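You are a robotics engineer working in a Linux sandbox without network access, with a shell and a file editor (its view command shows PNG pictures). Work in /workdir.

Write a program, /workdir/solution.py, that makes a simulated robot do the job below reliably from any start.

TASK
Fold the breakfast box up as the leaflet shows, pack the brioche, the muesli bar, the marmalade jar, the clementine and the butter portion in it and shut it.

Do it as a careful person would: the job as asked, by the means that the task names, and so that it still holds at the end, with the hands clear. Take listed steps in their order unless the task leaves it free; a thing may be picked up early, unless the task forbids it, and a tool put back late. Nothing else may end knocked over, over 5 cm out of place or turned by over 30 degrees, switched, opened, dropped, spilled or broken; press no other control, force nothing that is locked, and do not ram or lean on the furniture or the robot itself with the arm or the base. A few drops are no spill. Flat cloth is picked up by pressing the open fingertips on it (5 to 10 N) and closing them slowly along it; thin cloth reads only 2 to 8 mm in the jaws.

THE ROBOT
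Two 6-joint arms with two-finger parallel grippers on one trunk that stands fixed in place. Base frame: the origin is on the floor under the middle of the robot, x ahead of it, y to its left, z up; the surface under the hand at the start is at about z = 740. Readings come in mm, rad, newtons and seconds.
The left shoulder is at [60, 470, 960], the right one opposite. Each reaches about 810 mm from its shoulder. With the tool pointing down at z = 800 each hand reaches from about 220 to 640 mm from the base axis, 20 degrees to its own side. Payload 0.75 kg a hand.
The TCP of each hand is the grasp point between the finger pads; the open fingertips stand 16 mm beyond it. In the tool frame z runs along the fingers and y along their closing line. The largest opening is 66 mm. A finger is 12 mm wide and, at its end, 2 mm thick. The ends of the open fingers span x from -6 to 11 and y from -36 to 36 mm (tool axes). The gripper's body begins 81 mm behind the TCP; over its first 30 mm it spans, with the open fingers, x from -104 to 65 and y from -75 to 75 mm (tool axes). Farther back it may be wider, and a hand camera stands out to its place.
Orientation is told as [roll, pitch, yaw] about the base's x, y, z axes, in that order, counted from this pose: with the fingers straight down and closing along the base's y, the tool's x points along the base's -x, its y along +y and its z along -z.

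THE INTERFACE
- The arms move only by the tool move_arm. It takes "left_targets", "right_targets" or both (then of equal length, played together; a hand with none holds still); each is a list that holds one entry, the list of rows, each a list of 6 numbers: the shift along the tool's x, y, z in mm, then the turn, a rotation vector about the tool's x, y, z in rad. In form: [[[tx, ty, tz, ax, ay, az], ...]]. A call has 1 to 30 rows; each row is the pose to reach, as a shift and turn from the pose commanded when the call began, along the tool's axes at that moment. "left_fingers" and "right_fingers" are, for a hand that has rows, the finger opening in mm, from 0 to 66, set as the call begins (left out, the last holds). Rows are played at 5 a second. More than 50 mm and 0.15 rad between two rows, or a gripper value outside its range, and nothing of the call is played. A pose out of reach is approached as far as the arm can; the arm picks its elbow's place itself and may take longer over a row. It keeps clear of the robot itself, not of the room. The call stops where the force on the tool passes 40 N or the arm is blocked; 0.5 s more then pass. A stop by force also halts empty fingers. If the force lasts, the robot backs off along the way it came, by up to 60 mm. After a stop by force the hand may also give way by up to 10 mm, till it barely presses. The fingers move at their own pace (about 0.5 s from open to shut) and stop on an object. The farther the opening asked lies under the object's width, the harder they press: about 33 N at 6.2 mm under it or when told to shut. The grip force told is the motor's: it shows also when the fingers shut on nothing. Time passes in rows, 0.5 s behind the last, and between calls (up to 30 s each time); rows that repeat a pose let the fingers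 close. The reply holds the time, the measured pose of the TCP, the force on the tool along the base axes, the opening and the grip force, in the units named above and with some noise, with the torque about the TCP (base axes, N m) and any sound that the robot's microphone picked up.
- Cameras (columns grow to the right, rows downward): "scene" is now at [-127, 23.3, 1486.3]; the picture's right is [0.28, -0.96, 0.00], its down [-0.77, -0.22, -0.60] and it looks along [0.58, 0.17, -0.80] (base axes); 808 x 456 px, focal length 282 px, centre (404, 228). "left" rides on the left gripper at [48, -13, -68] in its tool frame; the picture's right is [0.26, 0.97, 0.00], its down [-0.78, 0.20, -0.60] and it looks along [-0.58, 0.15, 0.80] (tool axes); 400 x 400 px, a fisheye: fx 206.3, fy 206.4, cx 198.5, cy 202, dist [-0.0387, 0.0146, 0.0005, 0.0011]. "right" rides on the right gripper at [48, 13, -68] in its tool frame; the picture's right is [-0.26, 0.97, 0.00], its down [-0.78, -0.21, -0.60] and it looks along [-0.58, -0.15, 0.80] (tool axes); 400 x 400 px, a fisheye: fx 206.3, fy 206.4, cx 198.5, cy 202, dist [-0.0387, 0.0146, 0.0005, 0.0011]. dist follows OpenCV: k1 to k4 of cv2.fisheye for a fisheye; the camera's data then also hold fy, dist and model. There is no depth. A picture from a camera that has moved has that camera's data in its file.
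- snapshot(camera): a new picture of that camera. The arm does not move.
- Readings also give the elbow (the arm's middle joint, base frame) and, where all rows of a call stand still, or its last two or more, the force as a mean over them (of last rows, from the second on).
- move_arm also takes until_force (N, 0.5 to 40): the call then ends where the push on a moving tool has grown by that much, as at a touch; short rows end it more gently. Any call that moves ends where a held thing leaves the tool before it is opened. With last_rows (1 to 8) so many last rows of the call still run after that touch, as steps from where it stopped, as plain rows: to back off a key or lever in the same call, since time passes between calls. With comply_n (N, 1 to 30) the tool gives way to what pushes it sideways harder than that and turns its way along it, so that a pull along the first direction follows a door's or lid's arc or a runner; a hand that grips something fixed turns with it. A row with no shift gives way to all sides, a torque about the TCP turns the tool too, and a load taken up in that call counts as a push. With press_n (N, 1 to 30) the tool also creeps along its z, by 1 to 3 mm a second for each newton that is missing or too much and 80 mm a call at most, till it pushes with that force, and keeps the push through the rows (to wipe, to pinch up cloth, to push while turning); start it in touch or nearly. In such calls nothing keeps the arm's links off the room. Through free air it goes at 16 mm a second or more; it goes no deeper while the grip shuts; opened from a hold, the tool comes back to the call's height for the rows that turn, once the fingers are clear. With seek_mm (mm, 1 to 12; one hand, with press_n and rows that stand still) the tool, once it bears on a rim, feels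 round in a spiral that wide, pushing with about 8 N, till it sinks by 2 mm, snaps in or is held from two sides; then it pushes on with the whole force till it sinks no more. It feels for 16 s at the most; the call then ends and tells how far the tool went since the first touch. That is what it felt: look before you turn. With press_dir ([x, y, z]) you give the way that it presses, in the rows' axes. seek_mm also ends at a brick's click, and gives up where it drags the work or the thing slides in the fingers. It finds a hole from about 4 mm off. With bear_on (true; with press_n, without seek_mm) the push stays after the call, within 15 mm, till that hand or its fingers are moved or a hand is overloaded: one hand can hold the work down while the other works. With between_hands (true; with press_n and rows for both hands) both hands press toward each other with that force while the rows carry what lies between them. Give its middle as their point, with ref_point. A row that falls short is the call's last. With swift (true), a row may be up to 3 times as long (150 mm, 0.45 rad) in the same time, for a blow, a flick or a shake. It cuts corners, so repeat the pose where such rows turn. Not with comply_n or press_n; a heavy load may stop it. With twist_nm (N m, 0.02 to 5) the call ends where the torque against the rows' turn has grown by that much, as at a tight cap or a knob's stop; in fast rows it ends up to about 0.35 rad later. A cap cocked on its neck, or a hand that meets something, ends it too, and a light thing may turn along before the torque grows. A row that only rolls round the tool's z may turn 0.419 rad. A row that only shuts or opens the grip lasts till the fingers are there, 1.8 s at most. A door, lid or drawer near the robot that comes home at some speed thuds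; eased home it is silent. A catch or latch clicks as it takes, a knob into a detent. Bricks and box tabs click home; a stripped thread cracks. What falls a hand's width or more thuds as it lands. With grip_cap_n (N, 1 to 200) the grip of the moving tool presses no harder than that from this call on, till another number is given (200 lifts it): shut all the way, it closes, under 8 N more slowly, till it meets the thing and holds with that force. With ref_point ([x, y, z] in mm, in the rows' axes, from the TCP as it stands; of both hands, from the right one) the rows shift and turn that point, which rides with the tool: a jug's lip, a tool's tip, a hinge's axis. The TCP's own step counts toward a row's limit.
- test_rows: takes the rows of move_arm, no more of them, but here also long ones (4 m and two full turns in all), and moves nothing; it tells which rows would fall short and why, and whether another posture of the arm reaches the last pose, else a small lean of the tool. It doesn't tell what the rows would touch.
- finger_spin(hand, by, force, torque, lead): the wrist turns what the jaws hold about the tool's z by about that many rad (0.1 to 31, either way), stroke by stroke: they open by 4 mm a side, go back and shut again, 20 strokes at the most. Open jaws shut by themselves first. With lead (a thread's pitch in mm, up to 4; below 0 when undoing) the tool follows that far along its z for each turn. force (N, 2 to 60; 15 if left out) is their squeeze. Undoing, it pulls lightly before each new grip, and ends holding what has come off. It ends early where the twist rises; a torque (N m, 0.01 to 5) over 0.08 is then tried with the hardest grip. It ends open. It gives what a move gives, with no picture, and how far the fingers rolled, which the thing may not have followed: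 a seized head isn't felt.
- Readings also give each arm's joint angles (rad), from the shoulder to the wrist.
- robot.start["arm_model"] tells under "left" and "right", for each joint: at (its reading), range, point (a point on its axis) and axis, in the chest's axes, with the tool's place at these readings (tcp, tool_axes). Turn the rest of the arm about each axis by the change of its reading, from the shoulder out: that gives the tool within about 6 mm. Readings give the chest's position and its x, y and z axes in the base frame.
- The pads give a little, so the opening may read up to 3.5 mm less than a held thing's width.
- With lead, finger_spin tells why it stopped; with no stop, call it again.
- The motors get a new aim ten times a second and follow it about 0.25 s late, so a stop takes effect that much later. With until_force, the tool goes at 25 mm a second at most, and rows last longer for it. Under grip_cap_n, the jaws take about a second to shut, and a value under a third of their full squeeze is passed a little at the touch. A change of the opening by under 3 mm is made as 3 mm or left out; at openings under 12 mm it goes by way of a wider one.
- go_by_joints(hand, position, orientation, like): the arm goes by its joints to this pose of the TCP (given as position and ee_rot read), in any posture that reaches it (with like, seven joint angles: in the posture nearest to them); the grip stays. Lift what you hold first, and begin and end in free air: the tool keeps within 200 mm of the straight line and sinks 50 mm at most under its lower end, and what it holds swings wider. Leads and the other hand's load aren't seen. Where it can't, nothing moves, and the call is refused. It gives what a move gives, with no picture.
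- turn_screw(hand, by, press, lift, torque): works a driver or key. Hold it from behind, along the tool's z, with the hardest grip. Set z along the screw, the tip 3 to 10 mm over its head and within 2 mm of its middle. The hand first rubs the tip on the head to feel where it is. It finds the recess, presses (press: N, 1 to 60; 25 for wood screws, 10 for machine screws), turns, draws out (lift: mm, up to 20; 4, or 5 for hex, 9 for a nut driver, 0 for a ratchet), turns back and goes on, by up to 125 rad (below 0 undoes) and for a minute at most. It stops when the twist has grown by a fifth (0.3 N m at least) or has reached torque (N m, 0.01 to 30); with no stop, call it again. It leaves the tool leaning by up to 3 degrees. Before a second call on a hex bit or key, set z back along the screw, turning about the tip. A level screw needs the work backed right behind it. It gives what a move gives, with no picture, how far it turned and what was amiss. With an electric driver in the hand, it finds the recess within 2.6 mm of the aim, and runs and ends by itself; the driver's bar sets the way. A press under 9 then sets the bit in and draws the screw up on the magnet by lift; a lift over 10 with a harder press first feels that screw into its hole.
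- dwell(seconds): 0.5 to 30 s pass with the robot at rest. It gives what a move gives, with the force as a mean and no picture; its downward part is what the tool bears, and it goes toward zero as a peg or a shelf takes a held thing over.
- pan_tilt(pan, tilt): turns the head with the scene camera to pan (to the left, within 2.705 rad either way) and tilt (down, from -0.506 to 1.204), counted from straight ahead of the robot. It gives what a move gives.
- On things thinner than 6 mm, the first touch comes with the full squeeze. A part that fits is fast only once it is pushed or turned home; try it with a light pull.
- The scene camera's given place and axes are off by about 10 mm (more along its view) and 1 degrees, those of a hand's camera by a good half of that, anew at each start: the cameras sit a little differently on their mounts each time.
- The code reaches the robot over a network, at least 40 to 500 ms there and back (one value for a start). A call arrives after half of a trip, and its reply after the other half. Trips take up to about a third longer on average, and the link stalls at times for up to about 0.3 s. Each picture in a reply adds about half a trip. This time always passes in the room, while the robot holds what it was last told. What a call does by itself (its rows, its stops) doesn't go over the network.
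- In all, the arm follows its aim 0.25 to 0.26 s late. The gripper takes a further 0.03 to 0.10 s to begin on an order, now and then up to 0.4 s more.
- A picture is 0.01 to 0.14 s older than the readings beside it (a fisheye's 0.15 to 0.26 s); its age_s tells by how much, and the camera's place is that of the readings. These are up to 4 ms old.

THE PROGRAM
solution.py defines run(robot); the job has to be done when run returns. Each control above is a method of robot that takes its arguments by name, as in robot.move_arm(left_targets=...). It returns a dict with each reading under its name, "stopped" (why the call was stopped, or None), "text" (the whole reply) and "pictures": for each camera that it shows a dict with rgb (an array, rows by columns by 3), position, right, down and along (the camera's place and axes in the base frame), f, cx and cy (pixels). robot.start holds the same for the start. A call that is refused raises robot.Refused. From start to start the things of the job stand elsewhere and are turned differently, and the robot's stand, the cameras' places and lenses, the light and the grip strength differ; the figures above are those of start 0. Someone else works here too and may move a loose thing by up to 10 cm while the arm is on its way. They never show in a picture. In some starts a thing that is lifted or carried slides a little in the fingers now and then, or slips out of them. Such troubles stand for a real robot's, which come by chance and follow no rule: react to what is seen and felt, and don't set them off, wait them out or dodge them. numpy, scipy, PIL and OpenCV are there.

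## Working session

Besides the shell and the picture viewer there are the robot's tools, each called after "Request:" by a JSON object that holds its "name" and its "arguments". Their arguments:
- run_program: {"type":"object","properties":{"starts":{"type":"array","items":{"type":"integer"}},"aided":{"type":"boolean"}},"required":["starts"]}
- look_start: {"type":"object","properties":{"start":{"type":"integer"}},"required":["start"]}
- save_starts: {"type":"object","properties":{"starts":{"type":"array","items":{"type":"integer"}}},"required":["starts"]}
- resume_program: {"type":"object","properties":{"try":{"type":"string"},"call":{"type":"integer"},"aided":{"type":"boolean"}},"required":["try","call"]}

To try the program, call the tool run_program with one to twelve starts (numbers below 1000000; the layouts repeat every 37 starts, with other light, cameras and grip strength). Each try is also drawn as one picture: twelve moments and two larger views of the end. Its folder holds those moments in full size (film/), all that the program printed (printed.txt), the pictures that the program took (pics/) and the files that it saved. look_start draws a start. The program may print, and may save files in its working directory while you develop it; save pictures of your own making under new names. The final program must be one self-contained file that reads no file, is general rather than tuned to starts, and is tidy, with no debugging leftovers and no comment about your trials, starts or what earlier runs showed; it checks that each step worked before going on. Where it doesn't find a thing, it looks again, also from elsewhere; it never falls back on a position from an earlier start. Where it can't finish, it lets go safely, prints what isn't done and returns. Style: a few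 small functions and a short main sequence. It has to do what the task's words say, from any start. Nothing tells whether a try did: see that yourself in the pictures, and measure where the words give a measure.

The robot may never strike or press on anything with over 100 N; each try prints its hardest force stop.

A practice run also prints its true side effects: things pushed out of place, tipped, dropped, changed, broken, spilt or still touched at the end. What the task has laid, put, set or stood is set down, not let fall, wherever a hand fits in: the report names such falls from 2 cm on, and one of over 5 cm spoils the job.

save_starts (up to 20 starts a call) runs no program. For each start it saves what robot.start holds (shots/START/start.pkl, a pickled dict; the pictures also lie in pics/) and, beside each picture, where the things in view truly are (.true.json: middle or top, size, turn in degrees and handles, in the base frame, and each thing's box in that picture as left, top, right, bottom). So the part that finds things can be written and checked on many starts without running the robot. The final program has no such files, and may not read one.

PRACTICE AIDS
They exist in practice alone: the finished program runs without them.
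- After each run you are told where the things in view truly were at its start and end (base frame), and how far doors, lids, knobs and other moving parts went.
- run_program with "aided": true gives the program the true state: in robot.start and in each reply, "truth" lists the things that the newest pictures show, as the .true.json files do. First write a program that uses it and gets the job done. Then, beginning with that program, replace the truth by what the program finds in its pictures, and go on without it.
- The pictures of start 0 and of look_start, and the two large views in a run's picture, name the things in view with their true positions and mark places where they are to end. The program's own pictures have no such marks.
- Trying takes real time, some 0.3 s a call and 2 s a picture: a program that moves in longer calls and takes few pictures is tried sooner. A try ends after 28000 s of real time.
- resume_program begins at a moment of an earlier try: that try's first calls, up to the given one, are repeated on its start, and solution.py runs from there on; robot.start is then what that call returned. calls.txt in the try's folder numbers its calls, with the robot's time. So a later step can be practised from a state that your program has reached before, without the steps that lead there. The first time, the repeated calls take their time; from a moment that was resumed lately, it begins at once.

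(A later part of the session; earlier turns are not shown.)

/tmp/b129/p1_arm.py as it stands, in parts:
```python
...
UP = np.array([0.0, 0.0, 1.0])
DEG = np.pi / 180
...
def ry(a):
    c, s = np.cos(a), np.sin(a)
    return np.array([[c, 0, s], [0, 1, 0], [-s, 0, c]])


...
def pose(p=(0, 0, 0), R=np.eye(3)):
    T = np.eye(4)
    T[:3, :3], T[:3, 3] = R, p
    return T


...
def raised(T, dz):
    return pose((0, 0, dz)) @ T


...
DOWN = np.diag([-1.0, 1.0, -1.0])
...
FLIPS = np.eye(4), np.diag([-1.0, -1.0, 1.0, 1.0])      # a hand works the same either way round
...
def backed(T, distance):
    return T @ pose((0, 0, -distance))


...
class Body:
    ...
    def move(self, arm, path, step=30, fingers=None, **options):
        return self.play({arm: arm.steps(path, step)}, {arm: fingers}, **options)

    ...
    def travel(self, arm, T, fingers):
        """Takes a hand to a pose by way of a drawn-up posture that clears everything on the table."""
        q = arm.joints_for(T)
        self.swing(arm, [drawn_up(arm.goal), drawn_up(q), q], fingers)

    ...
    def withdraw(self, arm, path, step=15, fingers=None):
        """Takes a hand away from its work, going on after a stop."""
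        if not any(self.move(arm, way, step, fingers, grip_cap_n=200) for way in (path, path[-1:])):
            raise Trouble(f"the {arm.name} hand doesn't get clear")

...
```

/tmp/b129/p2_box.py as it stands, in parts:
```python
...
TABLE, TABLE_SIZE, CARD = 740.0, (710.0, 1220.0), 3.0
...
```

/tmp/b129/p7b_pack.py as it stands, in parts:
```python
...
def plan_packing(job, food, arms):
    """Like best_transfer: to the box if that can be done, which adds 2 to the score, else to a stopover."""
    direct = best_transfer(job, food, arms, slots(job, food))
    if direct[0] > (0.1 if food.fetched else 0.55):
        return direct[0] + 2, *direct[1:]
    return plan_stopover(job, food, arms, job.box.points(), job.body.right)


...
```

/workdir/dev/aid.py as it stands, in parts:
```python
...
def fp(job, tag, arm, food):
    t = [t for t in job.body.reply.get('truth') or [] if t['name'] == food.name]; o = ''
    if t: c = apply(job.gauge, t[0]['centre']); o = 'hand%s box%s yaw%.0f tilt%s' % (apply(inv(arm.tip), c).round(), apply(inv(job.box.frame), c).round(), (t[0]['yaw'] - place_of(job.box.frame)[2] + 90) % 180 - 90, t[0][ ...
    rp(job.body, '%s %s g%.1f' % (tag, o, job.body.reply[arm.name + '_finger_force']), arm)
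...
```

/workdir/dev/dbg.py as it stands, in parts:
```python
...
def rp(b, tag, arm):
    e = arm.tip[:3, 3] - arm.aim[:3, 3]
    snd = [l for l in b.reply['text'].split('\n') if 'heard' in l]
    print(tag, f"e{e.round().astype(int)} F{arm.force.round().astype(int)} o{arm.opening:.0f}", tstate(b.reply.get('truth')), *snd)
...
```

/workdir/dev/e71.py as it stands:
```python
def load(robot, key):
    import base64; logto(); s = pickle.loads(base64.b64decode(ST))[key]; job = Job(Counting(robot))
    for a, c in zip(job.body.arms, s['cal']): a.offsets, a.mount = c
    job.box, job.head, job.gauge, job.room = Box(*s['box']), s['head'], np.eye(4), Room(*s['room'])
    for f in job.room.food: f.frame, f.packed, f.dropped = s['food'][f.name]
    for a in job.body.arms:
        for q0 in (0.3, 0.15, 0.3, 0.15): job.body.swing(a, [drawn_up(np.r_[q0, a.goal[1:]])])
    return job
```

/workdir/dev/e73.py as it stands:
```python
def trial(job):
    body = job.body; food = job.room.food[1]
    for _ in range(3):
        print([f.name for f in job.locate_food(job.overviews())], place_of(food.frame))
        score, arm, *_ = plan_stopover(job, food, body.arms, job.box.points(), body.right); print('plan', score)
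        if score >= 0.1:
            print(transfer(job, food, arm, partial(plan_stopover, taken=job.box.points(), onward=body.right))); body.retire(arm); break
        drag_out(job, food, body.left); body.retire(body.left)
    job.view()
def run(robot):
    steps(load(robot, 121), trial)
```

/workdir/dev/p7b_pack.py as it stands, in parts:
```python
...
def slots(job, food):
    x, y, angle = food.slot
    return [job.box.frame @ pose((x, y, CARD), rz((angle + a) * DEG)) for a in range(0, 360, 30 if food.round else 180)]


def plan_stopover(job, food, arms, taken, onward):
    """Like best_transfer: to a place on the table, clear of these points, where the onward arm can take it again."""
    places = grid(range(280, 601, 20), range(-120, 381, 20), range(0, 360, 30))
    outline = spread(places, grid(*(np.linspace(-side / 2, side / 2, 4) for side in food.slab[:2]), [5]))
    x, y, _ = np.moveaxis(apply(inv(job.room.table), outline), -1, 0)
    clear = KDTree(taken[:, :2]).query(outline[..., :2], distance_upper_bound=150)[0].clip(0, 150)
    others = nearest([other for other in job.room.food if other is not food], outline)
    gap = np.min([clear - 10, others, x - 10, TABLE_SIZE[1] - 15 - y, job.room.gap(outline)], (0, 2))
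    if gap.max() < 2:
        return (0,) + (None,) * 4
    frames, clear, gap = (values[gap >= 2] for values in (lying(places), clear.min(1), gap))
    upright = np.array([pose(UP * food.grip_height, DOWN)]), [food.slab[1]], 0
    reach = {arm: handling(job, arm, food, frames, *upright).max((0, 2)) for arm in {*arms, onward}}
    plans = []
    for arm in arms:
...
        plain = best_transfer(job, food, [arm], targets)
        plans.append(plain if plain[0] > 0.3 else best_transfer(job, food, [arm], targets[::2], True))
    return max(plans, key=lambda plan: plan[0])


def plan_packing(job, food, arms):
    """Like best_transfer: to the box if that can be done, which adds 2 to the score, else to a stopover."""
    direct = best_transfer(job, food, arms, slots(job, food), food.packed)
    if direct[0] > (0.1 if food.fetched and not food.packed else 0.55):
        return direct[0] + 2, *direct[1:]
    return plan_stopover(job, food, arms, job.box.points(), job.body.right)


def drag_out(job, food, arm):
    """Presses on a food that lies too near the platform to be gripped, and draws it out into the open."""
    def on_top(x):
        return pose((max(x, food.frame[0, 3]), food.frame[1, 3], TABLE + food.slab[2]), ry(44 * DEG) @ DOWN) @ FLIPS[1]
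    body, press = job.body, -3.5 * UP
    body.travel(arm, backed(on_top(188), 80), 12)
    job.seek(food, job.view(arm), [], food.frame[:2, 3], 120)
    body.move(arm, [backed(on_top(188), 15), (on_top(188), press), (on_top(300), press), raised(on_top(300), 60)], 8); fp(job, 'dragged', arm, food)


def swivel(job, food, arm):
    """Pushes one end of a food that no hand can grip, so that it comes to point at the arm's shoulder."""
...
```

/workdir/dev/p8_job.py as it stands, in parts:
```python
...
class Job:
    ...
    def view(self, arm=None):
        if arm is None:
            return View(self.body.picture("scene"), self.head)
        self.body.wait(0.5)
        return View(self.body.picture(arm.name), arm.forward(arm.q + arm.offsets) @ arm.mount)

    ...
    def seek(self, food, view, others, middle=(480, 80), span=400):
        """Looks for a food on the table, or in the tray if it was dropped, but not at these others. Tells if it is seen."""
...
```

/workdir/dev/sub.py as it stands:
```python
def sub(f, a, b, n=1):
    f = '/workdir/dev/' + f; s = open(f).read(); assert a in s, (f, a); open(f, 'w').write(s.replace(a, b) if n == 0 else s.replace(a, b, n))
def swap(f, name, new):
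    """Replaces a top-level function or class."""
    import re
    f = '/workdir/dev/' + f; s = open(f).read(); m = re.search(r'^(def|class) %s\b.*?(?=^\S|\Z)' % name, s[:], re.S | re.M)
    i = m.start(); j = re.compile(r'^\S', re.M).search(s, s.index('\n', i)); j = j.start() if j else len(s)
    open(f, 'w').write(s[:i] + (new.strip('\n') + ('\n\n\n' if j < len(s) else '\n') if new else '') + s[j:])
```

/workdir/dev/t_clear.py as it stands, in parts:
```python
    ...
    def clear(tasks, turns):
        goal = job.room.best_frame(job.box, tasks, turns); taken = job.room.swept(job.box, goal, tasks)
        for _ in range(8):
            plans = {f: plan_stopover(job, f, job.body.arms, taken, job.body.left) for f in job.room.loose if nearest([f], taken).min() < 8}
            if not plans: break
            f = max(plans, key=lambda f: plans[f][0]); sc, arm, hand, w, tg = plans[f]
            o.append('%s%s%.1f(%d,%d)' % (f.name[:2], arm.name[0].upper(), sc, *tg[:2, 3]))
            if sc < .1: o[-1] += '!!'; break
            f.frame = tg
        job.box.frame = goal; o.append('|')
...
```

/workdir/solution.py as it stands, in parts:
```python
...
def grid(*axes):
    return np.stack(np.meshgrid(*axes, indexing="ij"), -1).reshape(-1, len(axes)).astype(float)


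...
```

```bash
cd /workdir/dev; python - <<'E'
from sub import sub, swap
sub('p7b_pack.py', "slots(job, food), food.packed)", "slots(job, food))")
swap('p7b_pack.py', 'drag_out', '''
def drag_out(job, food, arm):
    """Presses on a food that lies too near the platform to be gripped, and draws it out into the open."""
    def on_top(x):
        return pose((max(x, food.frame[0, 3]), food.frame[1, 3], TABLE + food.slab[2]), ry(44 * DEG) @ DOWN) @ FLIPS[1]
    body, press = job.body, -3 * UP
    body.travel(arm, backed(on_top(185), 80), 10)
    job.seek(food, job.view(arm), [], food.frame[:2, 3], 120)
    body.move(arm, [raised(on_top(185), 15), (on_top(185), press)], 8); fp(job, 'pressed', arm, food); job.view(arm)
    body.withdraw(arm, [(on_top(300), press), raised(on_top(300), 60)], 8); fp(job, 'dragged', arm, food)
''')
E
cd ..; sed -i 's/for _ in range(3)/for _ in range(2)/' dev/e73.py; ./mk dev/st71.py dev/e71.py dev/e73.py
```

```text
(no output)
```

Request:
{"name": "resume_program", "arguments": {"try": "129_start121", "call": 74, "aided": true}}

```text
start 121: the program ran to its end; ended at 477 s after 109 calls; force stops 0; side effects: none; picture: runs/137_start121/film.png
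truly, at the start (base frame, mm): breakfast box middle [264.0, -195.0, 741.0], turned 165.0 degrees; brioche middle [520.0, 138.0, 757.0], turned -144.0 degrees; breakfast box inside top [263.0, -197.0, 743.0], turned 165.0 degrees; muesli bar middle [335.0, 146.0, 749.0], turned 98.0 degrees; marmalade jar middle [547.0, -38.0, 760.0], turned 106.0 degrees; clementine middle [412.0, 190.0, 759.0], turned 159.0 degrees; butter portion middle [246.0, 107.0, 748.0], turned 156.0 degrees; breakfast box front wall middle [297.0, -74.0, 741.0], turned to -0.0 degrees (shut 90.0, open 0.0); breakfast box wall top middle [305.0, -43.0, 741.0], turned to -0.0 degrees (shut 90.0, open 0.0); breakfast box left front ear middle [422.0, -111.0, 741.0], turned to -0.0 degrees (shut 90.0, open 0.0); breakfast box inner wall middle [314.0, -12.0, 741.0], turned to -0.0 degrees (shut 90.0, open 0.0); breakfast box left side middle [390.0, -230.0, 741.0], turned to 0.0 degrees (shut 90.0, open 0.0); breakfast box right front ear middle [170.0, -42.0, 741.0], turned to -0.0 degrees (shut 90.0, open 0.0); breakfast box right side middle [138.0, -161.0, 741.0], turned to 0.0 degrees (shut 90.0, open 0.0); breakfast box back wall middle [230.0, -316.0, 741.0], turned to -0.0 degrees (shut 90.0, open 0.0); breakfast box left back ear middle [357.0, -348.0, 741.0], turned to 0.0 degrees (shut 90.0, open 0.0)
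truly, at the end (base frame, mm): breakfast box middle [264.0, -195.0, 741.0], turned 165.0 degrees; brioche middle [520.0, 138.0, 757.0], turned -144.0 degrees; breakfast box inside top [263.0, -197.0, 743.0], turned 165.0 degrees; muesli bar middle [492.0, 282.0, 749.0], turned -1.0 degrees; marmalade jar middle [547.0, -38.0, 760.0], turned 106.0 degrees; clementine middle [412.0, 190.0, 759.0], turned 159.0 degrees; butter portion middle [285.0, 137.0, 747.0], turned 157.0 degrees; leaflet middle [623.0, -339.0, 873.0], turned -83.0 degrees; breakfast box left back ear middle [357.0, -348.0, 741.0], turned to 0.0 degrees (shut 90.0, open 0.0); name card middle [325.0, 567.0, 766.0], turned -92.0 degrees; breakfast box left lid wing middle [314.0, -468.0, 741.0], turned to 0.0 degrees (shut 90.0, open 0.0); hopper lid middle [442.0, 581.0, 756.0], turned -92.0 degrees; name card middle [278.0, 568.0, 766.0], turned -92.0 degrees; card holder middle [301.0, 568.0, 748.0], turned -92.0 degrees; breakfast box left side middle [390.0, -230.0, 741.0], turned to 0.0 degrees (shut 90.0, open 0.0); breakfast box back wall middle [230.0, -316.0, 741.0], turned to -0.0 degrees (shut 90.0, open 0.0)
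truly, parts that move: breakfast box front wall turns from 90 (shut) to 0 (open) degrees: -0 at the start, -0 to -0 on the way, -0 at the end; breakfast box wall top turns from 90 (shut) to 0 (open) degrees: -0 at the start, -0 to -0 on the way, -0 at the end; breakfast box left front ear turns from 90 (shut) to 0 (open) degrees: -0 at the start, -0 to -0 on the way, -0 at the end; breakfast box inner wall turns from 90 (shut) to 0 (open) degrees: -0 at the start, -0 to -0 on the way, -0 at the end; breakfast box left side turns from 90 (shut) to 0 (open) degrees: 0 at the start, 0 to 0 on the way, 0 at the end; breakfast box right front ear turns from 90 (shut) to 0 (open) degrees: -0 at the start, -0 to -0 on the way, -0 at the end; breakfast box right side turns from 90 (shut) to 0 (open) degrees: 0 at the start, 0 to 0 on the way, 0 at the end; breakfast box back wall turns from 90 (shut) to 0 (open) degrees: -0 at the start, -0 to -0 on the way, -0 at the end
```

```bash
cd /workdir; cut -c1-200 runs/137_start121/log.txt | grep -v "food.* 0\.[01]" | head -50; ls runs/137_start121/pics/*.png | xargs -n1 basename | tr '\n' ' '
```

```text
== trial 8 t=189
  food 29 butt H 0.23 [ 8.9 -4.5  4. ]
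  food 33 butt H 0.25 [ 10.4  -6.9 -35.3]
  food 49 butt H 0.52 [10.4 -5.  -7.9]
['muesli bar', 'clementine', 'marmalade jar', 'brioche', 'butter portion'] [184.4 131.  -31.9]
plan -0.7998829071778086
  food 53 butt H 0.52 [ 6.  -2.1  0.3]
  !! left hand out of reach, approached as far as the arm can: row 9 (row 9: the arm would meet the robot's body; short by 3.0 mm and 0.0 rad)
pressed hand[ 6.  1. 25.] box[-176.  296.    8.] yaw-9 tilt0 g0.0 e[0 0 0] F[2 0 2] o9 box[264, -195, 741] -15 t0 
dragged hand[-43.   3. 130.] box[-176.  296.    8.] yaw-9 tilt0 g0.1 e[-4  4 -6] F[ 2 -1 -5] o9 box[264, -195, 741] -15 t0 
  food 79 butt H 0.22 [ 8. -5.  4.]
  food 83 butt H 0.26 [ 11.8  -3.5 -36. ]
  food 99 butt H 0.55 [  8.9  -4.  -10.1]
['muesli bar', 'clementine', 'marmalade jar', 'brioche', 'butter portion'] [182.9 132.  -34.1]
plan -1.010260834871179
  food 103 butt H 0.49 [ 4.6 -6.4  0.3]
pressed hand[-3. -6. 17.] box[-176.  295.    7.] yaw-9 tilt0 g0.4 e[ 3 -1  2] F[ 0  4 14] o10 box[264, -195, 741] -15 t0 
dragged hand[37. -3. 58.] box[-69. 326.   7.] yaw-8 tilt0 g0.1 e[-1  3 -2] F[ 0 -1 -5] o10 box[264, -195, 741] -15 t0 
== end 109 t=476
110_scene.png 113_left.png 118_left.png 123_left.png 128_left.png 132_left.png 137_right.png 142_right.png 146_right.png 151_right.png 156_right.png 162_left.png 165_left.png 168_scene.png 171_left.png 176_left.png 180_left.png 185_left.png 189_left.png 194_right.png 198_right.png 203_right.png 207_right.png 212_right.png 217_left.png 221_left.png 224_scene.png 
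```

```bash
cd /workdir/dev; python - <<'E'
from sub import sub, swap
swap('p7b_pack.py', 'drag_out', '''
def drag_out(job, food, arm):
    """Presses lightly on a food that lies too near the platform to be gripped, and draws it out into the open."""
    def over(x, z):
        return pose((max(x, food.frame[0, 3]), food.frame[1, 3], TABLE + food.slab[2] + z), ry(44 * DEG) @ DOWN) @ FLIPS[1]
    body = job.body
    body.travel(arm, over(245, 58), 10)
    job.seek(food, job.view(arm), [], food.frame[:2, 3], 120)
    body.move(arm, [over(194, 18), over(189, 9)], 4)
    unloaded = arm.force[2]
    for z in range(8, -9, -1):
        body.move(arm, [over(187, z)]); rp(body, z, arm)
        if arm.force[2] > unloaded + 3:
            break
    body.withdraw(arm, [over(300, z), over(300, 60)], 8); fp(job, 'dragged', arm, food)
''')
E
cd ..; sed -i 's/for _ in range(2)/for _ in range(3)/' dev/e73.py; ./mk dev/st71.py dev/e71.py dev/e73.py
```

```text
(no output)
```

Request:
{"name": "resume_program", "arguments": {"try": "129_start121", "call": 74, "aided": true}}

```text
start 121: the program ran to its end; ended at 380 s after 74 calls; force stops 0; side effects: none; picture: runs/138_start121/film.png
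truly, at the start (base frame, mm): breakfast box middle [264.0, -195.0, 741.0], turned 165.0 degrees; brioche middle [520.0, 138.0, 757.0], turned -144.0 degrees; breakfast box inside top [263.0, -197.0, 743.0], turned 165.0 degrees; muesli bar middle [335.0, 146.0, 749.0], turned 98.0 degrees; marmalade jar middle [547.0, -38.0, 760.0], turned 106.0 degrees; clementine middle [412.0, 190.0, 759.0], turned 159.0 degrees; butter portion middle [246.0, 107.0, 748.0], turned 156.0 degrees; breakfast box front wall middle [297.0, -74.0, 741.0], turned to -0.0 degrees (shut 90.0, open 0.0); breakfast box wall top middle [305.0, -43.0, 741.0], turned to -0.0 degrees (shut 90.0, open 0.0); breakfast box left front ear middle [422.0, -111.0, 741.0], turned to -0.0 degrees (shut 90.0, open 0.0); breakfast box inner wall middle [314.0, -12.0, 741.0], turned to -0.0 degrees (shut 90.0, open 0.0); breakfast box left side middle [390.0, -230.0, 741.0], turned to 0.0 degrees (shut 90.0, open 0.0); breakfast box right front ear middle [170.0, -42.0, 741.0], turned to -0.0 degrees (shut 90.0, open 0.0); breakfast box right side middle [138.0, -161.0, 741.0], turned to 0.0 degrees (shut 90.0, open 0.0); breakfast box back wall middle [230.0, -316.0, 741.0], turned to -0.0 degrees (shut 90.0, open 0.0); breakfast box left back ear middle [357.0, -348.0, 741.0], turned to 0.0 degrees (shut 90.0, open 0.0)
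truly, at the end (base frame, mm): breakfast box middle [264.0, -195.0, 741.0], turned 165.0 degrees; brioche middle [520.0, 138.0, 757.0], turned -144.0 degrees; breakfast box inside top [263.0, -197.0, 743.0], turned 165.0 degrees; muesli bar middle [492.0, 282.0, 749.0], turned -1.0 degrees; marmalade jar middle [547.0, -38.0, 760.0], turned 106.0 degrees; clementine middle [412.0, 190.0, 759.0], turned 159.0 degrees; butter portion middle [282.0, 79.0, 748.0], turned 0.0 degrees; leaflet middle [623.0, -339.0, 873.0], turned -83.0 degrees; breakfast box left back ear middle [357.0, -348.0, 741.0], turned to 0.0 degrees (shut 90.0, open 0.0); breakfast box left lid wing middle [314.0, -468.0, 741.0], turned to 0.0 degrees (shut 90.0, open 0.0); name card middle [325.0, 567.0, 766.0], turned -92.0 degrees; hopper lid middle [442.0, 581.0, 756.0], turned -92.0 degrees; name card middle [278.0, 568.0, 766.0], turned -92.0 degrees; card holder middle [301.0, 568.0, 748.0], turned -92.0 degrees; breakfast box left side middle [390.0, -230.0, 741.0], turned to 0.0 degrees (shut 90.0, open 0.0); breakfast box back wall middle [230.0, -316.0, 741.0], turned to -0.0 degrees (shut 90.0, open 0.0)
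truly, parts that move: breakfast box front wall turns from 90 (shut) to 0 (open) degrees: -0 at the start, -0 to -0 on the way, -0 at the end; breakfast box wall top turns from 90 (shut) to 0 (open) degrees: -0 at the start, -0 to -0 on the way, -0 at the end; breakfast box left front ear turns from 90 (shut) to 0 (open) degrees: -0 at the start, -0 to -0 on the way, -0 at the end; breakfast box inner wall turns from 90 (shut) to 0 (open) degrees: -0 at the start, -0 to -0 on the way, -0 at the end; breakfast box left side turns from 90 (shut) to 0 (open) degrees: 0 at the start, 0 to 0 on the way, 0 at the end; breakfast box right front ear turns from 90 (shut) to 0 (open) degrees: -0 at the start, -0 to -0 on the way, -0 at the end; breakfast box right side turns from 90 (shut) to 0 (open) degrees: 0 at the start, 0 to 0 on the way, 0 at the end; breakfast box back wall turns from 90 (shut) to 0 (open) degrees: -0 at the start, -0 to -0 on the way, -0 at the end
```

```bash
cd /workdir; cut -c1-110 runs/138_start121/log.txt | grep -v "food.* 0\.[012]" | sed 's/box\[264.*//' | head -60
```

```text
== trial 8 t=189
  food 49 butt H 0.57 [ 6.5 -2.6 -6.4]
['muesli bar', 'clementine', 'marmalade jar', 'brioche', 'butter portion'] [180.5 133.4 -30.4]
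plan -1.1395735903755206
  food 53 butt H 0.50 [ 6.5 -2.6 -0.4]
8 e[ 0  3 -2] F[ 1 -2  2] o9 
7 e[ 0  3 -2] F[ 0 -1  3] o9 
6 e[ 0  3 -2] F[0 0 3] o9 
5 e[ 0  3 -2] F[-1  3  5] o10 
dragged hand[33.  4. 59.] box[-72. 321.   8.] yaw-9 tilt0 g0.1 e[-2  3 -3] F[ 2 -2 -4] o9 
['muesli bar', 'butter portion', 'clementine', 'marmalade jar', 'brioche'] [282.6 131.5 -23.7]
plan 1.1999990023771037
  food 64 butt H 0.31 [ 2.1 -3.9 -0.4]
butter portion left 1.20 [283. 129. -24.] [280.  80. 180.] tilt 0
grip hand[ 1. -2. -7.] box[-73. 322.   8.] yaw-10 tilt0 g4.5 e[-2  3 -4] F[-1  2  3] o42 
set hand[ 0.  2. -7.] box[-57. 270.   8.] yaw15 tilt0 g4.0 e[ 1  1 -1] F[-2  4  3] o42 
1.1999988653903821
== end 74 t=380
```

```bash
cd /workdir; ./mk; (N="range(0,37,2)" timeout 560 python dev/off.py dev/t_clear.py > /tmp/c0.txt 2>&1 &  N="range(1,37,2)" timeout 560 python dev/off.py dev/t_clear.py > /tmp/c1.txt 2>&1; wait); sort -n /tmp/c0.txt /tmp/c1.txt | cut -c1-220; ./final
```

```text
    exec(open(sys.argv[1]).read()) if len(sys.argv) > 1 else exec(sys.stdin.read())
    exec(open(sys.argv[1]).read()) if len(sys.argv) > 1 else exec(sys.stdin.read())
    ~~~~^^^^^^^^^^^^^^^^^^^^^^^^^^
    ~~~~^^^^^^^^^^^^^^^^^^^^^^^^^^
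  File "/workdir/dev/off.py", line 21, in <module>
  File "/workdir/dev/off.py", line 21, in <module>
  File "<string>", line 14, in <module>
  File "<string>", line 14, in <module>
  File "<string>", line 5, in clear
  File "<string>", line 5, in clear
Traceback (most recent call last):
Traceback (most recent call last):
TypeError: Room.best_frame() missing 1 required positional argument: 'later'
TypeError: Room.best_frame() missing 1 required positional argument: 'later'
```

```bash
cd /workdir; sed -i 's/best_frame(job.box, tasks, turns)/best_frame(job.box, tasks, turns, {})/' dev/t_clear.py; ./mk; export OMP_NUM_THREADS=1; (N="range(0,37,2)" timeout 560 python dev/off.py dev/t_clear.py > /tmp/c0.txt 2>&1 &  N="range(1,37,2)" timeout 560 python dev/off.py dev/t_clear.py > /tmp/c1.txt 2>&1; wait); sort -n /tmp/c0.txt /tmp/c1.txt | cut -c1-220; ./final
```

```text
0 brL1.2(480,280) muL1.2(340,320) | | | | | | | 9 29s
1 | | | | | | brL1.2(300,320) | 9 28s
2 | | | | maL1.2(320,280) clR1.1(280,40) | | clL1.2(520,260) | 8 27s
3 | | | clR1.2(280,60) | muR1.2(280,-40) maL1.1(340,240) buR0.9(340,40) | | | 7 24s
4 | | | | | | | 10 38s
5 brR1.2(380,20) | | | brL1.2(280,0) | buR1.1(360,40) maR1.0(280,-80) | | | 6 15s
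6 | | | clL1.2(580,200) | maL1.2(280,260) buL1.2(280,60) muL0.9(520,160) | | | 9 32s
7 | | | | | | clL1.2(600,300) | 8 23s
8 | | | brR1.2(280,-20) clR1.1(360,60) | | | clL1.2(560,200) | 8 28s
9 | | maL1.2(560,180) brL0.8(280,240) | clL1.2(500,260) | buL1.2(600,260) | | | 9 31s
10 muL1.2(280,280) buL1.1(480,260) | | maL0.9(580,260) | | | | | 9 30s
11 | | | | | | | 7 15s
12 | | | | | | | 8 20s
13 | | | | | | | 7 19s
14 | | | | muL1.2(500,220) clR1.1(280,-20) | | | 7 19s
15 | | | brL1.2(600,280) | | | | 10 26s
16 | brL1.2(600,380) | | | | | | 9 25s
17 | | | | brL1.2(480,340) | | | 9 30s
18 | | | brR1.2(280,60) muL1.2(580,220) | maL1.2(280,240) | brR1.2(280,60) | brL0.5(480,160) | 8 22s
19 | | | | | | | 9 25s
20 | | | clL1.2(480,220) | maR1.0(300,-20) | maL1.2(520,120) | brL1.2(400,100) | 8 25s
21 | | | | | | | 8 21s
22 | | | muR1.2(320,20) | clL1.2(280,100) maL0.9(560,220) | | | 7 20s
23 | | | | brL1.0(520,320) | | | 9 29s
24 clL1.0(440,380) | | | | | | | 8 24s
25 | | | | clL1.2(600,360) | | | 7 19s
26 | | | | | | | 9 29s
27 | | | | | | | 8 18s
28 | | | | maL1.2(600,320) clL1.2(360,340) | | | 9 30s
29 | | | brR1.2(280,40) | maL1.2(280,260) | | brL1.2(500,280) | muR2.6 7 20s
30 | | | brL1.2(280,200) buR1.2(280,60) | muL1.2(440,200) clR1.0(340,40) | | clL1.2(480,100) | 8 25s
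31 | | | | | | | 8 23s
32 | | | | | | brL1.2(340,320) | 9 31s
33 | brL1.2(580,380) clL1.2(440,340) buL1.2(600,280) muL1.2(340,340) | | buL1.2(280,260) maL1.2(360,380) | | | | 8 29s
34 | | | | | | | brL-3.1!SW[568.  87. -48.] 7 24s
35 | | | | | | brL1.2(320,260) | 8 22s
36 brR1.2(340,20) | | | brL1.2(360,140) clL1.1(460,80) muR1.0(360,60) | clL1.2(300,-20) | clL1.2(480,120) | | buR0.6 9 32s
```

```bash
cd /workdir/dev; python - <<'E'
from sub import sub, swap
sub('p7b_pack.py', "grid(range(280, 601, 20), range(-120, 381, 20)", "grid(range(280, 541, 20), range(-120, 341, 20)")
E
cd ..; ./final; python -m pyflakes solution.py; python -c "import solution"; grep -nE "\b(rp|st|fp|mark|dbg_food|keep)\(|print" solution.py; diff /tmp/sol_129.py solution.py; cp solution.py /tmp/sol_139.py
```

```text
1760:            print("Trouble:", trouble)
1776:            print("Not done:", "; ".join(what for what, _ in STEPS[done:]))
1778:    print("The box is folded, packed and shut.")
423c423
<         self.frame, self.misses, self.fetched, self.packed = None, 0, False, False
---
>         self.frame, self.misses, self.fetched, self.packed, self.dropped = None, 0, False, False, False
453c453
<     return np.maximum(points[..., 0] - 190, points[..., 2] - 850)
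---
>     return np.maximum(points[..., 0] - 190, np.abs(points[..., 2] - 805) - 45)
861c861,869
< def find_food(food, view, vacant, middle, span):
---
> def unlike_card(view, box):
>     """How much each pixel differs from the box's floor, from 0 to 1."""
>     floor = sample(view.tone, view.project(apply(box.frame, grid(range(-70, 91, 10), range(-150, 61, 10), [CARD]))))
>     brown = floor[:, 0] - floor[:, 2]
>     red, green, blue = np.moveaxis(view.tone - np.median(floor[brown >= min(0.3, brown.max())], 0), -1, 0)
>     return np.clip((np.linalg.norm([red - green, green - blue, np.maximum(red - 0.08, 0)], axis=0) - 0.11) / 0.04, 0, 1)
> 
> 
> def find_food(food, view, mask, vacant, middle, span):
867c875
<         patches.append((likeness(view, colours), points + UP * slab[2], weights / weights[weights > 0].sum()))
---
>         patches.append((likeness(view, colours) * mask, points + UP * slab[2], weights / weights[weights > 0].sum()))
923,924c931,934
<     x, y = outward(ear)
<     return plan_fold(ear, gripping(34, -40 * x * y, 90 * x * y), None, 150)
---
>     """The grip on an ear also draws its side upright."""
>     (x, y), side = outward(ear), PANELS[ear][0]
>     plan = plan_fold(ear, gripping(34, -40 * x * y, 90 * x * y), None, 150)
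>     return lambda box: plan(box.folded({side: max(box.angles[side], 86)}))
1451a1462
>         ease = np.minimum(ease, platform_gap(points).min(-1) / 15)
1472c1483
<     places = grid(range(280, 541, 20), range(-120, 301, 20), range(0, 360, 30))
---
>     places = grid(range(280, 541, 20), range(-120, 341, 20), range(0, 360, 30))
1477a1489,1491
>     if gap.max() < 2:
>         return (0,) + (None,) * 4
>     frames, clear, gap = (values[gap >= 2] for values in (lying(places), clear.min(1), gap))
1479c1493
<     reach = {arm: handling(job, arm, food, lying(places), *upright).max((0, 2)) for arm in {*arms, onward}}
---
>     reach = {arm: handling(job, arm, food, frames, *upright).max((0, 2)) for arm in {*arms, onward}}
1482,1483c1496,1497
<         worth = np.min([reach[arm] + 0.3, reach[onward], gap / 15], 0) + (gap + clear.min(1)) / 1500 - 10 * (gap < 2)
<         targets = list(lying(places)[np.argsort(worth)[-24:]])
---
>         worth = np.min([reach[arm] + 0.3, reach[onward], gap / 15], 0) + (gap + clear) / 1500
>         targets = list(frames[np.argsort(worth)[-24:]])
1492c1506
<     if direct[0] > (0.1 if food.fetched else 0.55):
---
>     if direct[0] > (0.1 if food.fetched and not food.packed else 0.55):
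1497,1498c1511,1528
< def swivel(job, food):
<     """Pushes one end of a food that no hand can grip, so that it comes to point at the nearer shoulder."""
---
> def drag_out(job, food, arm):
>     """Presses lightly on a food that lies too near the platform to be gripped, and draws it out into the open."""
>     def over(x, z):
>         return pose((max(x, food.frame[0, 3]), food.frame[1, 3], TABLE + food.slab[2] + z), ry(44 * DEG) @ DOWN) @ FLIPS[1]
>     body = job.body
>     body.travel(arm, over(245, 58), 10)
>     job.seek(food, job.view(arm), [], food.frame[:2, 3], 120)
>     body.move(arm, [over(194, 18), over(189, 9)], 4)
>     unloaded = arm.force[2]
>     for z in range(8, -9, -1):
>         body.move(arm, [over(187, z)])
>         if arm.force[2] > unloaded + 3:
>             break
>     body.withdraw(arm, [over(300, z), over(300, 60)], 8)
> 
> 
> def swivel(job, food, arm):
>     """Pushes one end of a food that no hand can grip, so that it comes to point at the arm's shoulder."""
1500d1529
<     arm = min(body.arms, key=lambda arm: np.linalg.norm(food.frame[:3, 3] - arm.shoulder))
1510d1538
<     body.retire(arm)
1534,1535c1562,1565
<         expected = food.frame[:3, 3]
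<         job.body.travel(arm, raised(food.frame @ planner(job, food, [arm])[2], height), 66)
---
>         expected, (score, _, hand, *_) = food.frame[:3, 3], planner(job, food, [arm])
>         if score < 0.05:
>             break
>         job.body.travel(arm, raised(food.frame @ hand, height), 66)
1548d1577
<     food.packed = False
1554a1584
>     body.move(arm, [raised(start, np.clip(start[2, 3] - 3 - arm.tip[2, 3], -6, 0))], 3)
1560c1590,1592
<     food.packed = gripped and tray_gap(job.box, arm.tip[:3, 3]) < 15
---
>     if gripped:
>         food.packed = tray_gap(job.box, arm.tip[:3, 3]) < 15
>         food.dropped = food.packed and not arrived
1585,1587c1617,1619
< def food_outside(job):
<     """The food that is seen outside the tray. Once all has been let go over the tray, each is looked for again."""
<     view = job.view()
---
> def food_astray(job):
>     """The food that is seen outside the tray or where it fell. Once all has been set down, each is looked for again."""
>     view, astray = job.view(), [food for food in job.room.food if food.dropped or not food.packed]
1589c1621
<     return job.locate_food(job.overviews()) if job.room.loose else job.locate_food([view], job.room.food)
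---
>     return job.locate_food(job.overviews(), astray) if astray else job.locate_food([view], job.room.food)
1597,1598c1629,1631
<         plans = {food: plan_packing(job, food, body.arms) for food in food_outside(job)}
<         if not plans:
---
>         plans = {food: plan_packing(job, food, body.arms) for food in food_astray(job)}
>         due = [food for food in plans if not food.packed or plans[food][0] > 2 and food.misses < 5]
>         if not due:
1600c1633
<         food = max(plans, key=lambda food: plans[food][0] - food.misses - tray_gap(job.box, food.frame[:3, 3]) / 1000)
---
>         food = max(due, key=lambda food: (food.packed, plans[food][0] - food.misses - tray_gap(job.box, food.frame[:3, 3]) / 1000))
1603c1636,1637
<             swivel(job, food)
---
>             arm = min(body.arms, key=lambda arm: np.linalg.norm(food.frame[:3, 3] - arm.shoulder))
>             (drag_out if food.frame[0, 3] < 275 else swivel)(job, food, arm)
1606d1639
<             body.retire(arm)
1607a1641
>         body.retire(arm)
1645c1679
<         """Looks for a food on the table, where the box and these others aren't. Tells whether it is seen."""
---
>         """Looks for a food on the table, or in the tray if it was dropped, but not at these others. Tells if it is seen."""
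1650a1685
>             in_sight |= food.dropped & (tray_gap(self.box, points) < -12)
1652c1687,1688
<         frame, clearness = find_food(food, view, vacant, middle, span)
---
>         mask = unlike_card(view, self.box) if food.dropped else 1
>         frame, clearness = find_food(food, view, mask, vacant, middle, span)
1655c1691,1692
<             food.frame = frame
---
>             food.packed = tray_gap(self.box, frame[:3, 3]) < -12
>             food.frame = raised(frame, CARD * food.packed)
1660a1698
>         rest = [food for food in self.room.food if food not in foods]
1663c1701
<                 if food not in found and self.seek(food, view, found):
---
>                 if food not in found and self.seek(food, view, found + rest):
python3.13: No module named pyflakes
```

Request:
{"name": "run_program", "arguments": {"starts": [122,123,124,125,126,127,128,129,130,131,132,158]}}

```text
start 122: the program ran to its end; ended at 1760 s after 704 calls; force stops 0; side effects: none; picture: runs/139_start122/film.png
truly, at the start (base frame, mm): breakfast box middle [418.0, -91.0, 741.0], turned 170.0 degrees; brioche middle [334.0, 310.0, 757.0], turned -150.0 degrees; breakfast box inside top [418.0, -93.0, 743.0], turned 170.0 degrees; muesli bar middle [325.0, 193.0, 749.0], turned 157.0 degrees; marmalade jar middle [459.0, 266.0, 760.0], turned -6.0 degrees; clementine middle [586.0, 126.0, 759.0], turned -39.0 degrees; butter portion middle [232.0, 42.0, 748.0], turned -8.0 degrees; breakfast box right side middle [289.0, -69.0, 741.0], turned to 0.0 degrees (shut 90.0, open 0.0); breakfast box right front ear middle [310.0, 52.0, 741.0], turned to -0.0 degrees (shut 90.0, open 0.0); breakfast box front wall middle [439.0, 33.0, 741.0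], turned to -0.0 degrees (shut 90.0, open 0.0); breakfast box wall top middle [445.0, 65.0, 741.0], turned to -0.0 degrees (shut 90.0, open 0.0); breakfast box right back ear middle [268.0, -190.0, 741.0], turned to 0.0 degrees (shut 90.0, open 0.0); breakfast box back wall middle [396.0, -215.0, 741.0], turned to -0.0 degrees (shut 90.0, open 0.0); breakfast box inner wall middle [450.0, 96.0, 741.0], turned to -0.0 degrees (shut 90.0, open 0.0); breakfast box left side middle [547.0, -113.0, 741.0], turned to 0.0 degrees (shut 90.0, open 0.0); breakfast box left front ear middle [567.0, 7.0, 741.0], turned to -0.0 degrees (shut 90.0, open 0.0)
truly, at the end (base frame, mm): breakfast box inside top [439.0, -125.0, 743.0], turned 173.0 degrees; breakfast box back wall middle [428.0, -220.0, 771.0], turned to 87.8 degrees (shut 90.0, open 0.0); breakfast box left back ear middle [500.0, -224.0, 771.0], turned to 89.5 degrees (shut 90.0, open 0.0); breakfast box right back ear middle [357.0, -208.0, 771.0], turned to 89.5 degrees (shut 90.0, open 0.0); breakfast box lid middle [438.0, -130.0, 800.0], turned to 92.0 degrees (shut 90.0, open 0.0); name card middle [307.0, 672.0, 766.0], turned -85.0 degrees; breakfast box left lid wing middle [535.0, -138.0, 777.0], turned to 89.3 degrees (shut 90.0, open 0.0); breakfast box left side middle [540.0, -135.0, 771.0], turned to 89.5 degrees (shut 90.0, open 0.0); breakfast box right lid wing middle [342.0, -115.0, 777.0], turned to 89.7 degrees (shut 90.0, open 0.0); name card middle [259.0, 668.0, 766.0], turned -85.0 degrees; hopper lid middle [421.0, 699.0, 756.0], turned -85.0 degrees; breakfast box right side middle [338.0, -111.0, 771.0], turned to 89.7 degrees (shut 90.0, open 0.0); card holder middle [283.0, 670.0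, 748.0], turned -85.0 degrees
truly, parts that move: breakfast box right side turns from 90 (shut) to 0 (open) degrees: 0 at the start, -0.1 to 144.8 on the way, 89.7 at the end; breakfast box right front ear turns from 90 (shut) to 0 (open) degrees: -0 at the start, -19.6 to 149.5 on the way, 89.6 at the end; breakfast box front wall turns from 90 (shut) to 0 (open) degrees: -0 at the start, -2.3 to 90.9 on the way, 89.6 at the end; breakfast box wall top turns from 90 (shut) to 0 (open) degrees: -0 at the start, -0.8 to 94.5 on the way, 80.3 at the end; breakfast box right back ear turns from 90 (shut) to 0 (open) degrees: 0 at the start, -21.4 to 149.3 on the way, 89.5 at the end; breakfast box back wall turns from 90 (shut) to 0 (open) degrees: -0 at the start, -1 to 90.4 on the way, 87.8 at the end; breakfast box inner wall turns from 90 (shut) to 0 (open) degrees: -0 at the start, -0.6 to 116.4 on the way, 98.9 at the end; breakfast box left side turns from 90 (shut) to 0 (open) degrees: 0 at the start, -0.1 to 145 on the way, 89.5 at the end
The box is folded, packed and shut.

start 123: the program ran to its end; ended at 1714 s after 716 calls; force stops 1, the hardest at 40 N; side effects: none; picture: runs/139_start123/film.png
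truly, at the start (base frame, mm): breakfast box middle [323.0, -70.0, 741.0], turned -174.0 degrees; brioche middle [386.0, 334.0, 757.0], turned -118.0 degrees; breakfast box inside top [323.0, -72.0, 743.0], turned -174.0 degrees; muesli bar middle [596.0, 299.0, 749.0], turned 87.0 degrees; marmalade jar middle [608.0, 126.0, 760.0], turned 90.0 degrees; clementine middle [518.0, 130.0, 759.0], turned 10.0 degrees; butter portion middle [489.0, 202.0, 748.0], turned 21.0 degrees; breakfast box back wall middle [337.0, -195.0, 741.0], turned to -0.0 degrees (shut 90.0, open 0.0); breakfast box left side middle [453.0, -56.0, 741.0], turned to 0.0 degrees (shut 90.0, open 0.0); breakfast box front wall middle [309.0, 55.0, 741.0], turned to -0.0 degrees (shut 90.0, open 0.0); breakfast box right side middle [193.0, -85.0, 741.0], turned to 0.0 degrees (shut 90.0, open 0.0); breakfast box left back ear middle [466.0, -178.0, 741.0], turned to 0.0 degrees (shut 90.0, open 0.0); breakfast box wall top middle [305.0, 87.0, 741.0], turned to -0.0 degrees (shut 90.0, open 0.0); breakfast box left front ear middle [439.0, 66.0, 741.0], turned to -0.0 degrees (shut 90.0, open 0.0); breakfast box right back ear middle [206.0, -207.0, 741.0], turned to 0.0 degrees (shut 90.0, open 0.0); breakfast box right front ear middle [180.0, 37.0, 741.0], turned to -0.0 degrees (shut 90.0, open 0.0)
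truly, at the end (base frame, mm): breakfast box middle [394.0, -111.0, 741.0], turned -167.0 degrees; brioche middle [391.0, -169.0, 760.0], turned 14.0 degrees; breakfast box inside top [394.0, -113.0, 743.0], turned -167.0 degrees; muesli bar middle [388.0, -107.0, 752.0], turned 12.0 degrees; marmalade jar middle [427.0, -53.0, 763.0], turned -17.0 degrees; clementine middle [341.0, -67.0, 762.0], turned -126.0 degrees; butter portion middle [468.0, -128.0, 751.0], turned 103.0 degrees; breakfast box back wall middle [416.0, -207.0, 771.0], turned to 87.9 degrees (shut 90.0, open 0.0); breakfast box right back ear middle [345.0, -219.0, 771.0], turned to 89.5 degrees (shut 90.0, open 0.0); breakfast box left back ear middle [485.0, -186.0, 771.0], turned to 89.5 degrees (shut 90.0, open 0.0); breakfast box lid middle [396.0, -118.0, 798.0], turned to 92.8 degrees (shut 90.0, open 0.0); name card middle [346.0, 697.0, 766.0], turned -89.0 degrees; breakfast box right lid wing middle [301.0, -137.0, 775.0], turned to 91.3 degrees (shut 90.0, open 0.0); breakfast box right side middle [295.0, -134.0, 771.0], turned to 89.6 degrees (shut 90.0, open 0.0); name card middle [298.0, 696.0, 766.0], turned -89.0 degrees
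truly, parts that move: breakfast box back wall turns from 90 (shut) to 0 (open) degrees: -0 at the start, -0.5 to 90.4 on the way, 87.9 at the end; breakfast box left side turns from 90 (shut) to 0 (open) degrees: 0 at the start, -0.1 to 145 on the way, 89.6 at the end; breakfast box front wall turns from 90 (shut) to 0 (open) degrees: -0 at the start, -2 to 90.6 on the way, 89.6 at the end; breakfast box right side turns from 90 (shut) to 0 (open) degrees: 0 at the start, -0.1 to 145.6 on the way, 89.6 at the end; breakfast box left back ear turns from 90 (shut) to 0 (open) degrees: 0 at the start, -21.9 to 148 on the way, 89.5 at the end; breakfast box wall top turns from 90 (shut) to 0 (open) degrees: -0 at the start, -0.6 to 91.3 on the way, 79.7 at the end; breakfast box left front ear turns from 90 (shut) to 0 (open) degrees: -0 at the start, -20.1 to 149.1 on the way, 89.6 at the end; breakfast box right back ear turns from 90 (shut) to 0 (open) degrees: 0 at the start, -23.3 to 149.8 on the way, 89.5 at the end
The box is folded, packed and shut.

start 124: the program ran to its end; ended at 1676 s after 703 calls; force stops 1, the hardest at 40 N; side effects: none; picture: runs/139_start124/film.png
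truly, at the start (base frame, mm): breakfast box middle [427.0, -179.0, 741.0], turned -180.0 degrees; brioche middle [333.0, 143.0, 757.0], turned 28.0 degrees; breakfast box inside top [427.0, -180.0, 743.0], turned -180.0 degrees; muesli bar middle [447.0, 148.0, 749.0], turned -79.0 degrees; marmalade jar middle [568.0, 164.0, 760.0], turned 104.0 degrees; clementine middle [578.0, 85.0, 759.0], turned 144.0 degrees; butter portion middle [249.0, 5.0, 748.0], turned -146.0 degrees; breakfast box back wall middle [428.0, -304.0, 741.0], turned to -0.0 degrees (shut 90.0, open 0.0); breakfast box right side middle [296.0, -180.0, 741.0], turned to 0.0 degrees (shut 90.0, open 0.0); breakfast box right back ear middle [297.0, -302.0, 741.0], turned to 0.0 degrees (shut 90.0, open 0.0); breakfast box inner wall middle [425.0, 11.0, 741.0], turned to -0.0 degrees (shut 90.0, open 0.0); breakfast box left side middle [557.0, -178.0, 741.0], turned to 0.0 degrees (shut 90.0, open 0.0); breakfast box front wall middle [426.0, -53.0, 741.0], turned to -0.0 degrees (shut 90.0, open 0.0); breakfast box left back ear middle [558.0, -300.0, 741.0], turned to 0.0 degrees (shut 90.0, open 0.0); breakfast box wall top middle [425.0, -20.0, 741.0], turned to -0.0 degrees (shut 90.0, open 0.0); breakfast box right front ear middle [295.0, -57.0, 741.0], turned to -0.0 degrees (shut 90.0, open 0.0)
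truly, at the end (base frame, mm): breakfast box middle [455.0, -185.0, 741.0], turned -173.0 degrees; breakfast box inside top [455.0, -187.0, 743.0], turned -173.0 degrees; breakfast box right back ear middle [395.0, -287.0, 771.0], turned to 89.5 degrees (shut 90.0, open 0.0); breakfast box back wall middle [467.0, -282.0, 771.0], turned to 87.9 degrees (shut 90.0, open 0.0); breakfast box left back ear middle [538.0, -268.0, 771.0], turned to 89.5 degrees (shut 90.0, open 0.0); name card middle [436.0, 583.0, 766.0], turned -93.0 degrees; breakfast box lid middle [456.0, -192.0, 798.0], turned to 92.9 degrees (shut 90.0, open 0.0); name card middle [388.0, 586.0, 766.0], turned -93.0 degrees; card holder middle [412.0, 585.0, 748.0], turned -93.0 degrees; breakfast box right lid wing middle [359.0, -201.0, 775.0], turned to 90.1 degrees (shut 90.0, open 0.0); breakfast box right side middle [354.0, -198.0, 771.0], turned to 89.6 degrees (shut 90.0, open 0.0); hopper lid middle [553.0, 593.0, 756.0], turned -93.0 degrees; breakfast box left lid wing middle [552.0, -176.0, 775.0], turned to 89.1 degrees (shut 90.0, open 0.0); breakfast box left side middle [556.0, -172.0, 771.0], turned to 89.6 degrees (shut 90.0, open 0.0); breakfast box wall top middle [443.0, -92.0, 800.0], turned to 79.7 degrees (shut 90.0, open 0.0); breakfast box lid flap middle [444.0, -100.0, 772.0], turned to 87.0 degrees (shut 90.0, open 0.0)
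truly, parts that move: breakfast box back wall turns from 90 (shut) to 0 (open) degrees: -0 at the start, -2 to 87.9 on the way, 87.9 at the end; breakfast box right side turns from 90 (shut) to 0 (open) degrees: 0 at the start, -0.2 to 145.3 on the way, 89.6 at the end; breakfast box right back ear turns from 90 (shut) to 0 (open) degrees: 0 at the start, -21.1 to 149.6 on the way, 89.5 at the end; breakfast box inner wall turns from 90 (shut) to 0 (open) degrees: -0 at the start, -0.1 to 118.8 on the way, 99.5 at the end; breakfast box left side turns from 90 (shut) to 0 (open) degrees: 0 at the start, -0.1 to 145.6 on the way, 89.6 at the end; breakfast box front wall turns from 90 (shut) to 0 (open) degrees: -0 at the start, -1.8 to 91.3 on the way, 89.6 at the end; breakfast box left back ear turns from 90 (shut) to 0 (open) degrees: 0 at the start, -23.2 to 147.8 on the way, 89.5 at the end; breakfast box wall top turns from 90 (shut) to 0 (open) degrees: -0 at the start, -0.3 to 93 on the way, 79.7 at the end
The box is folded, packed and shut.
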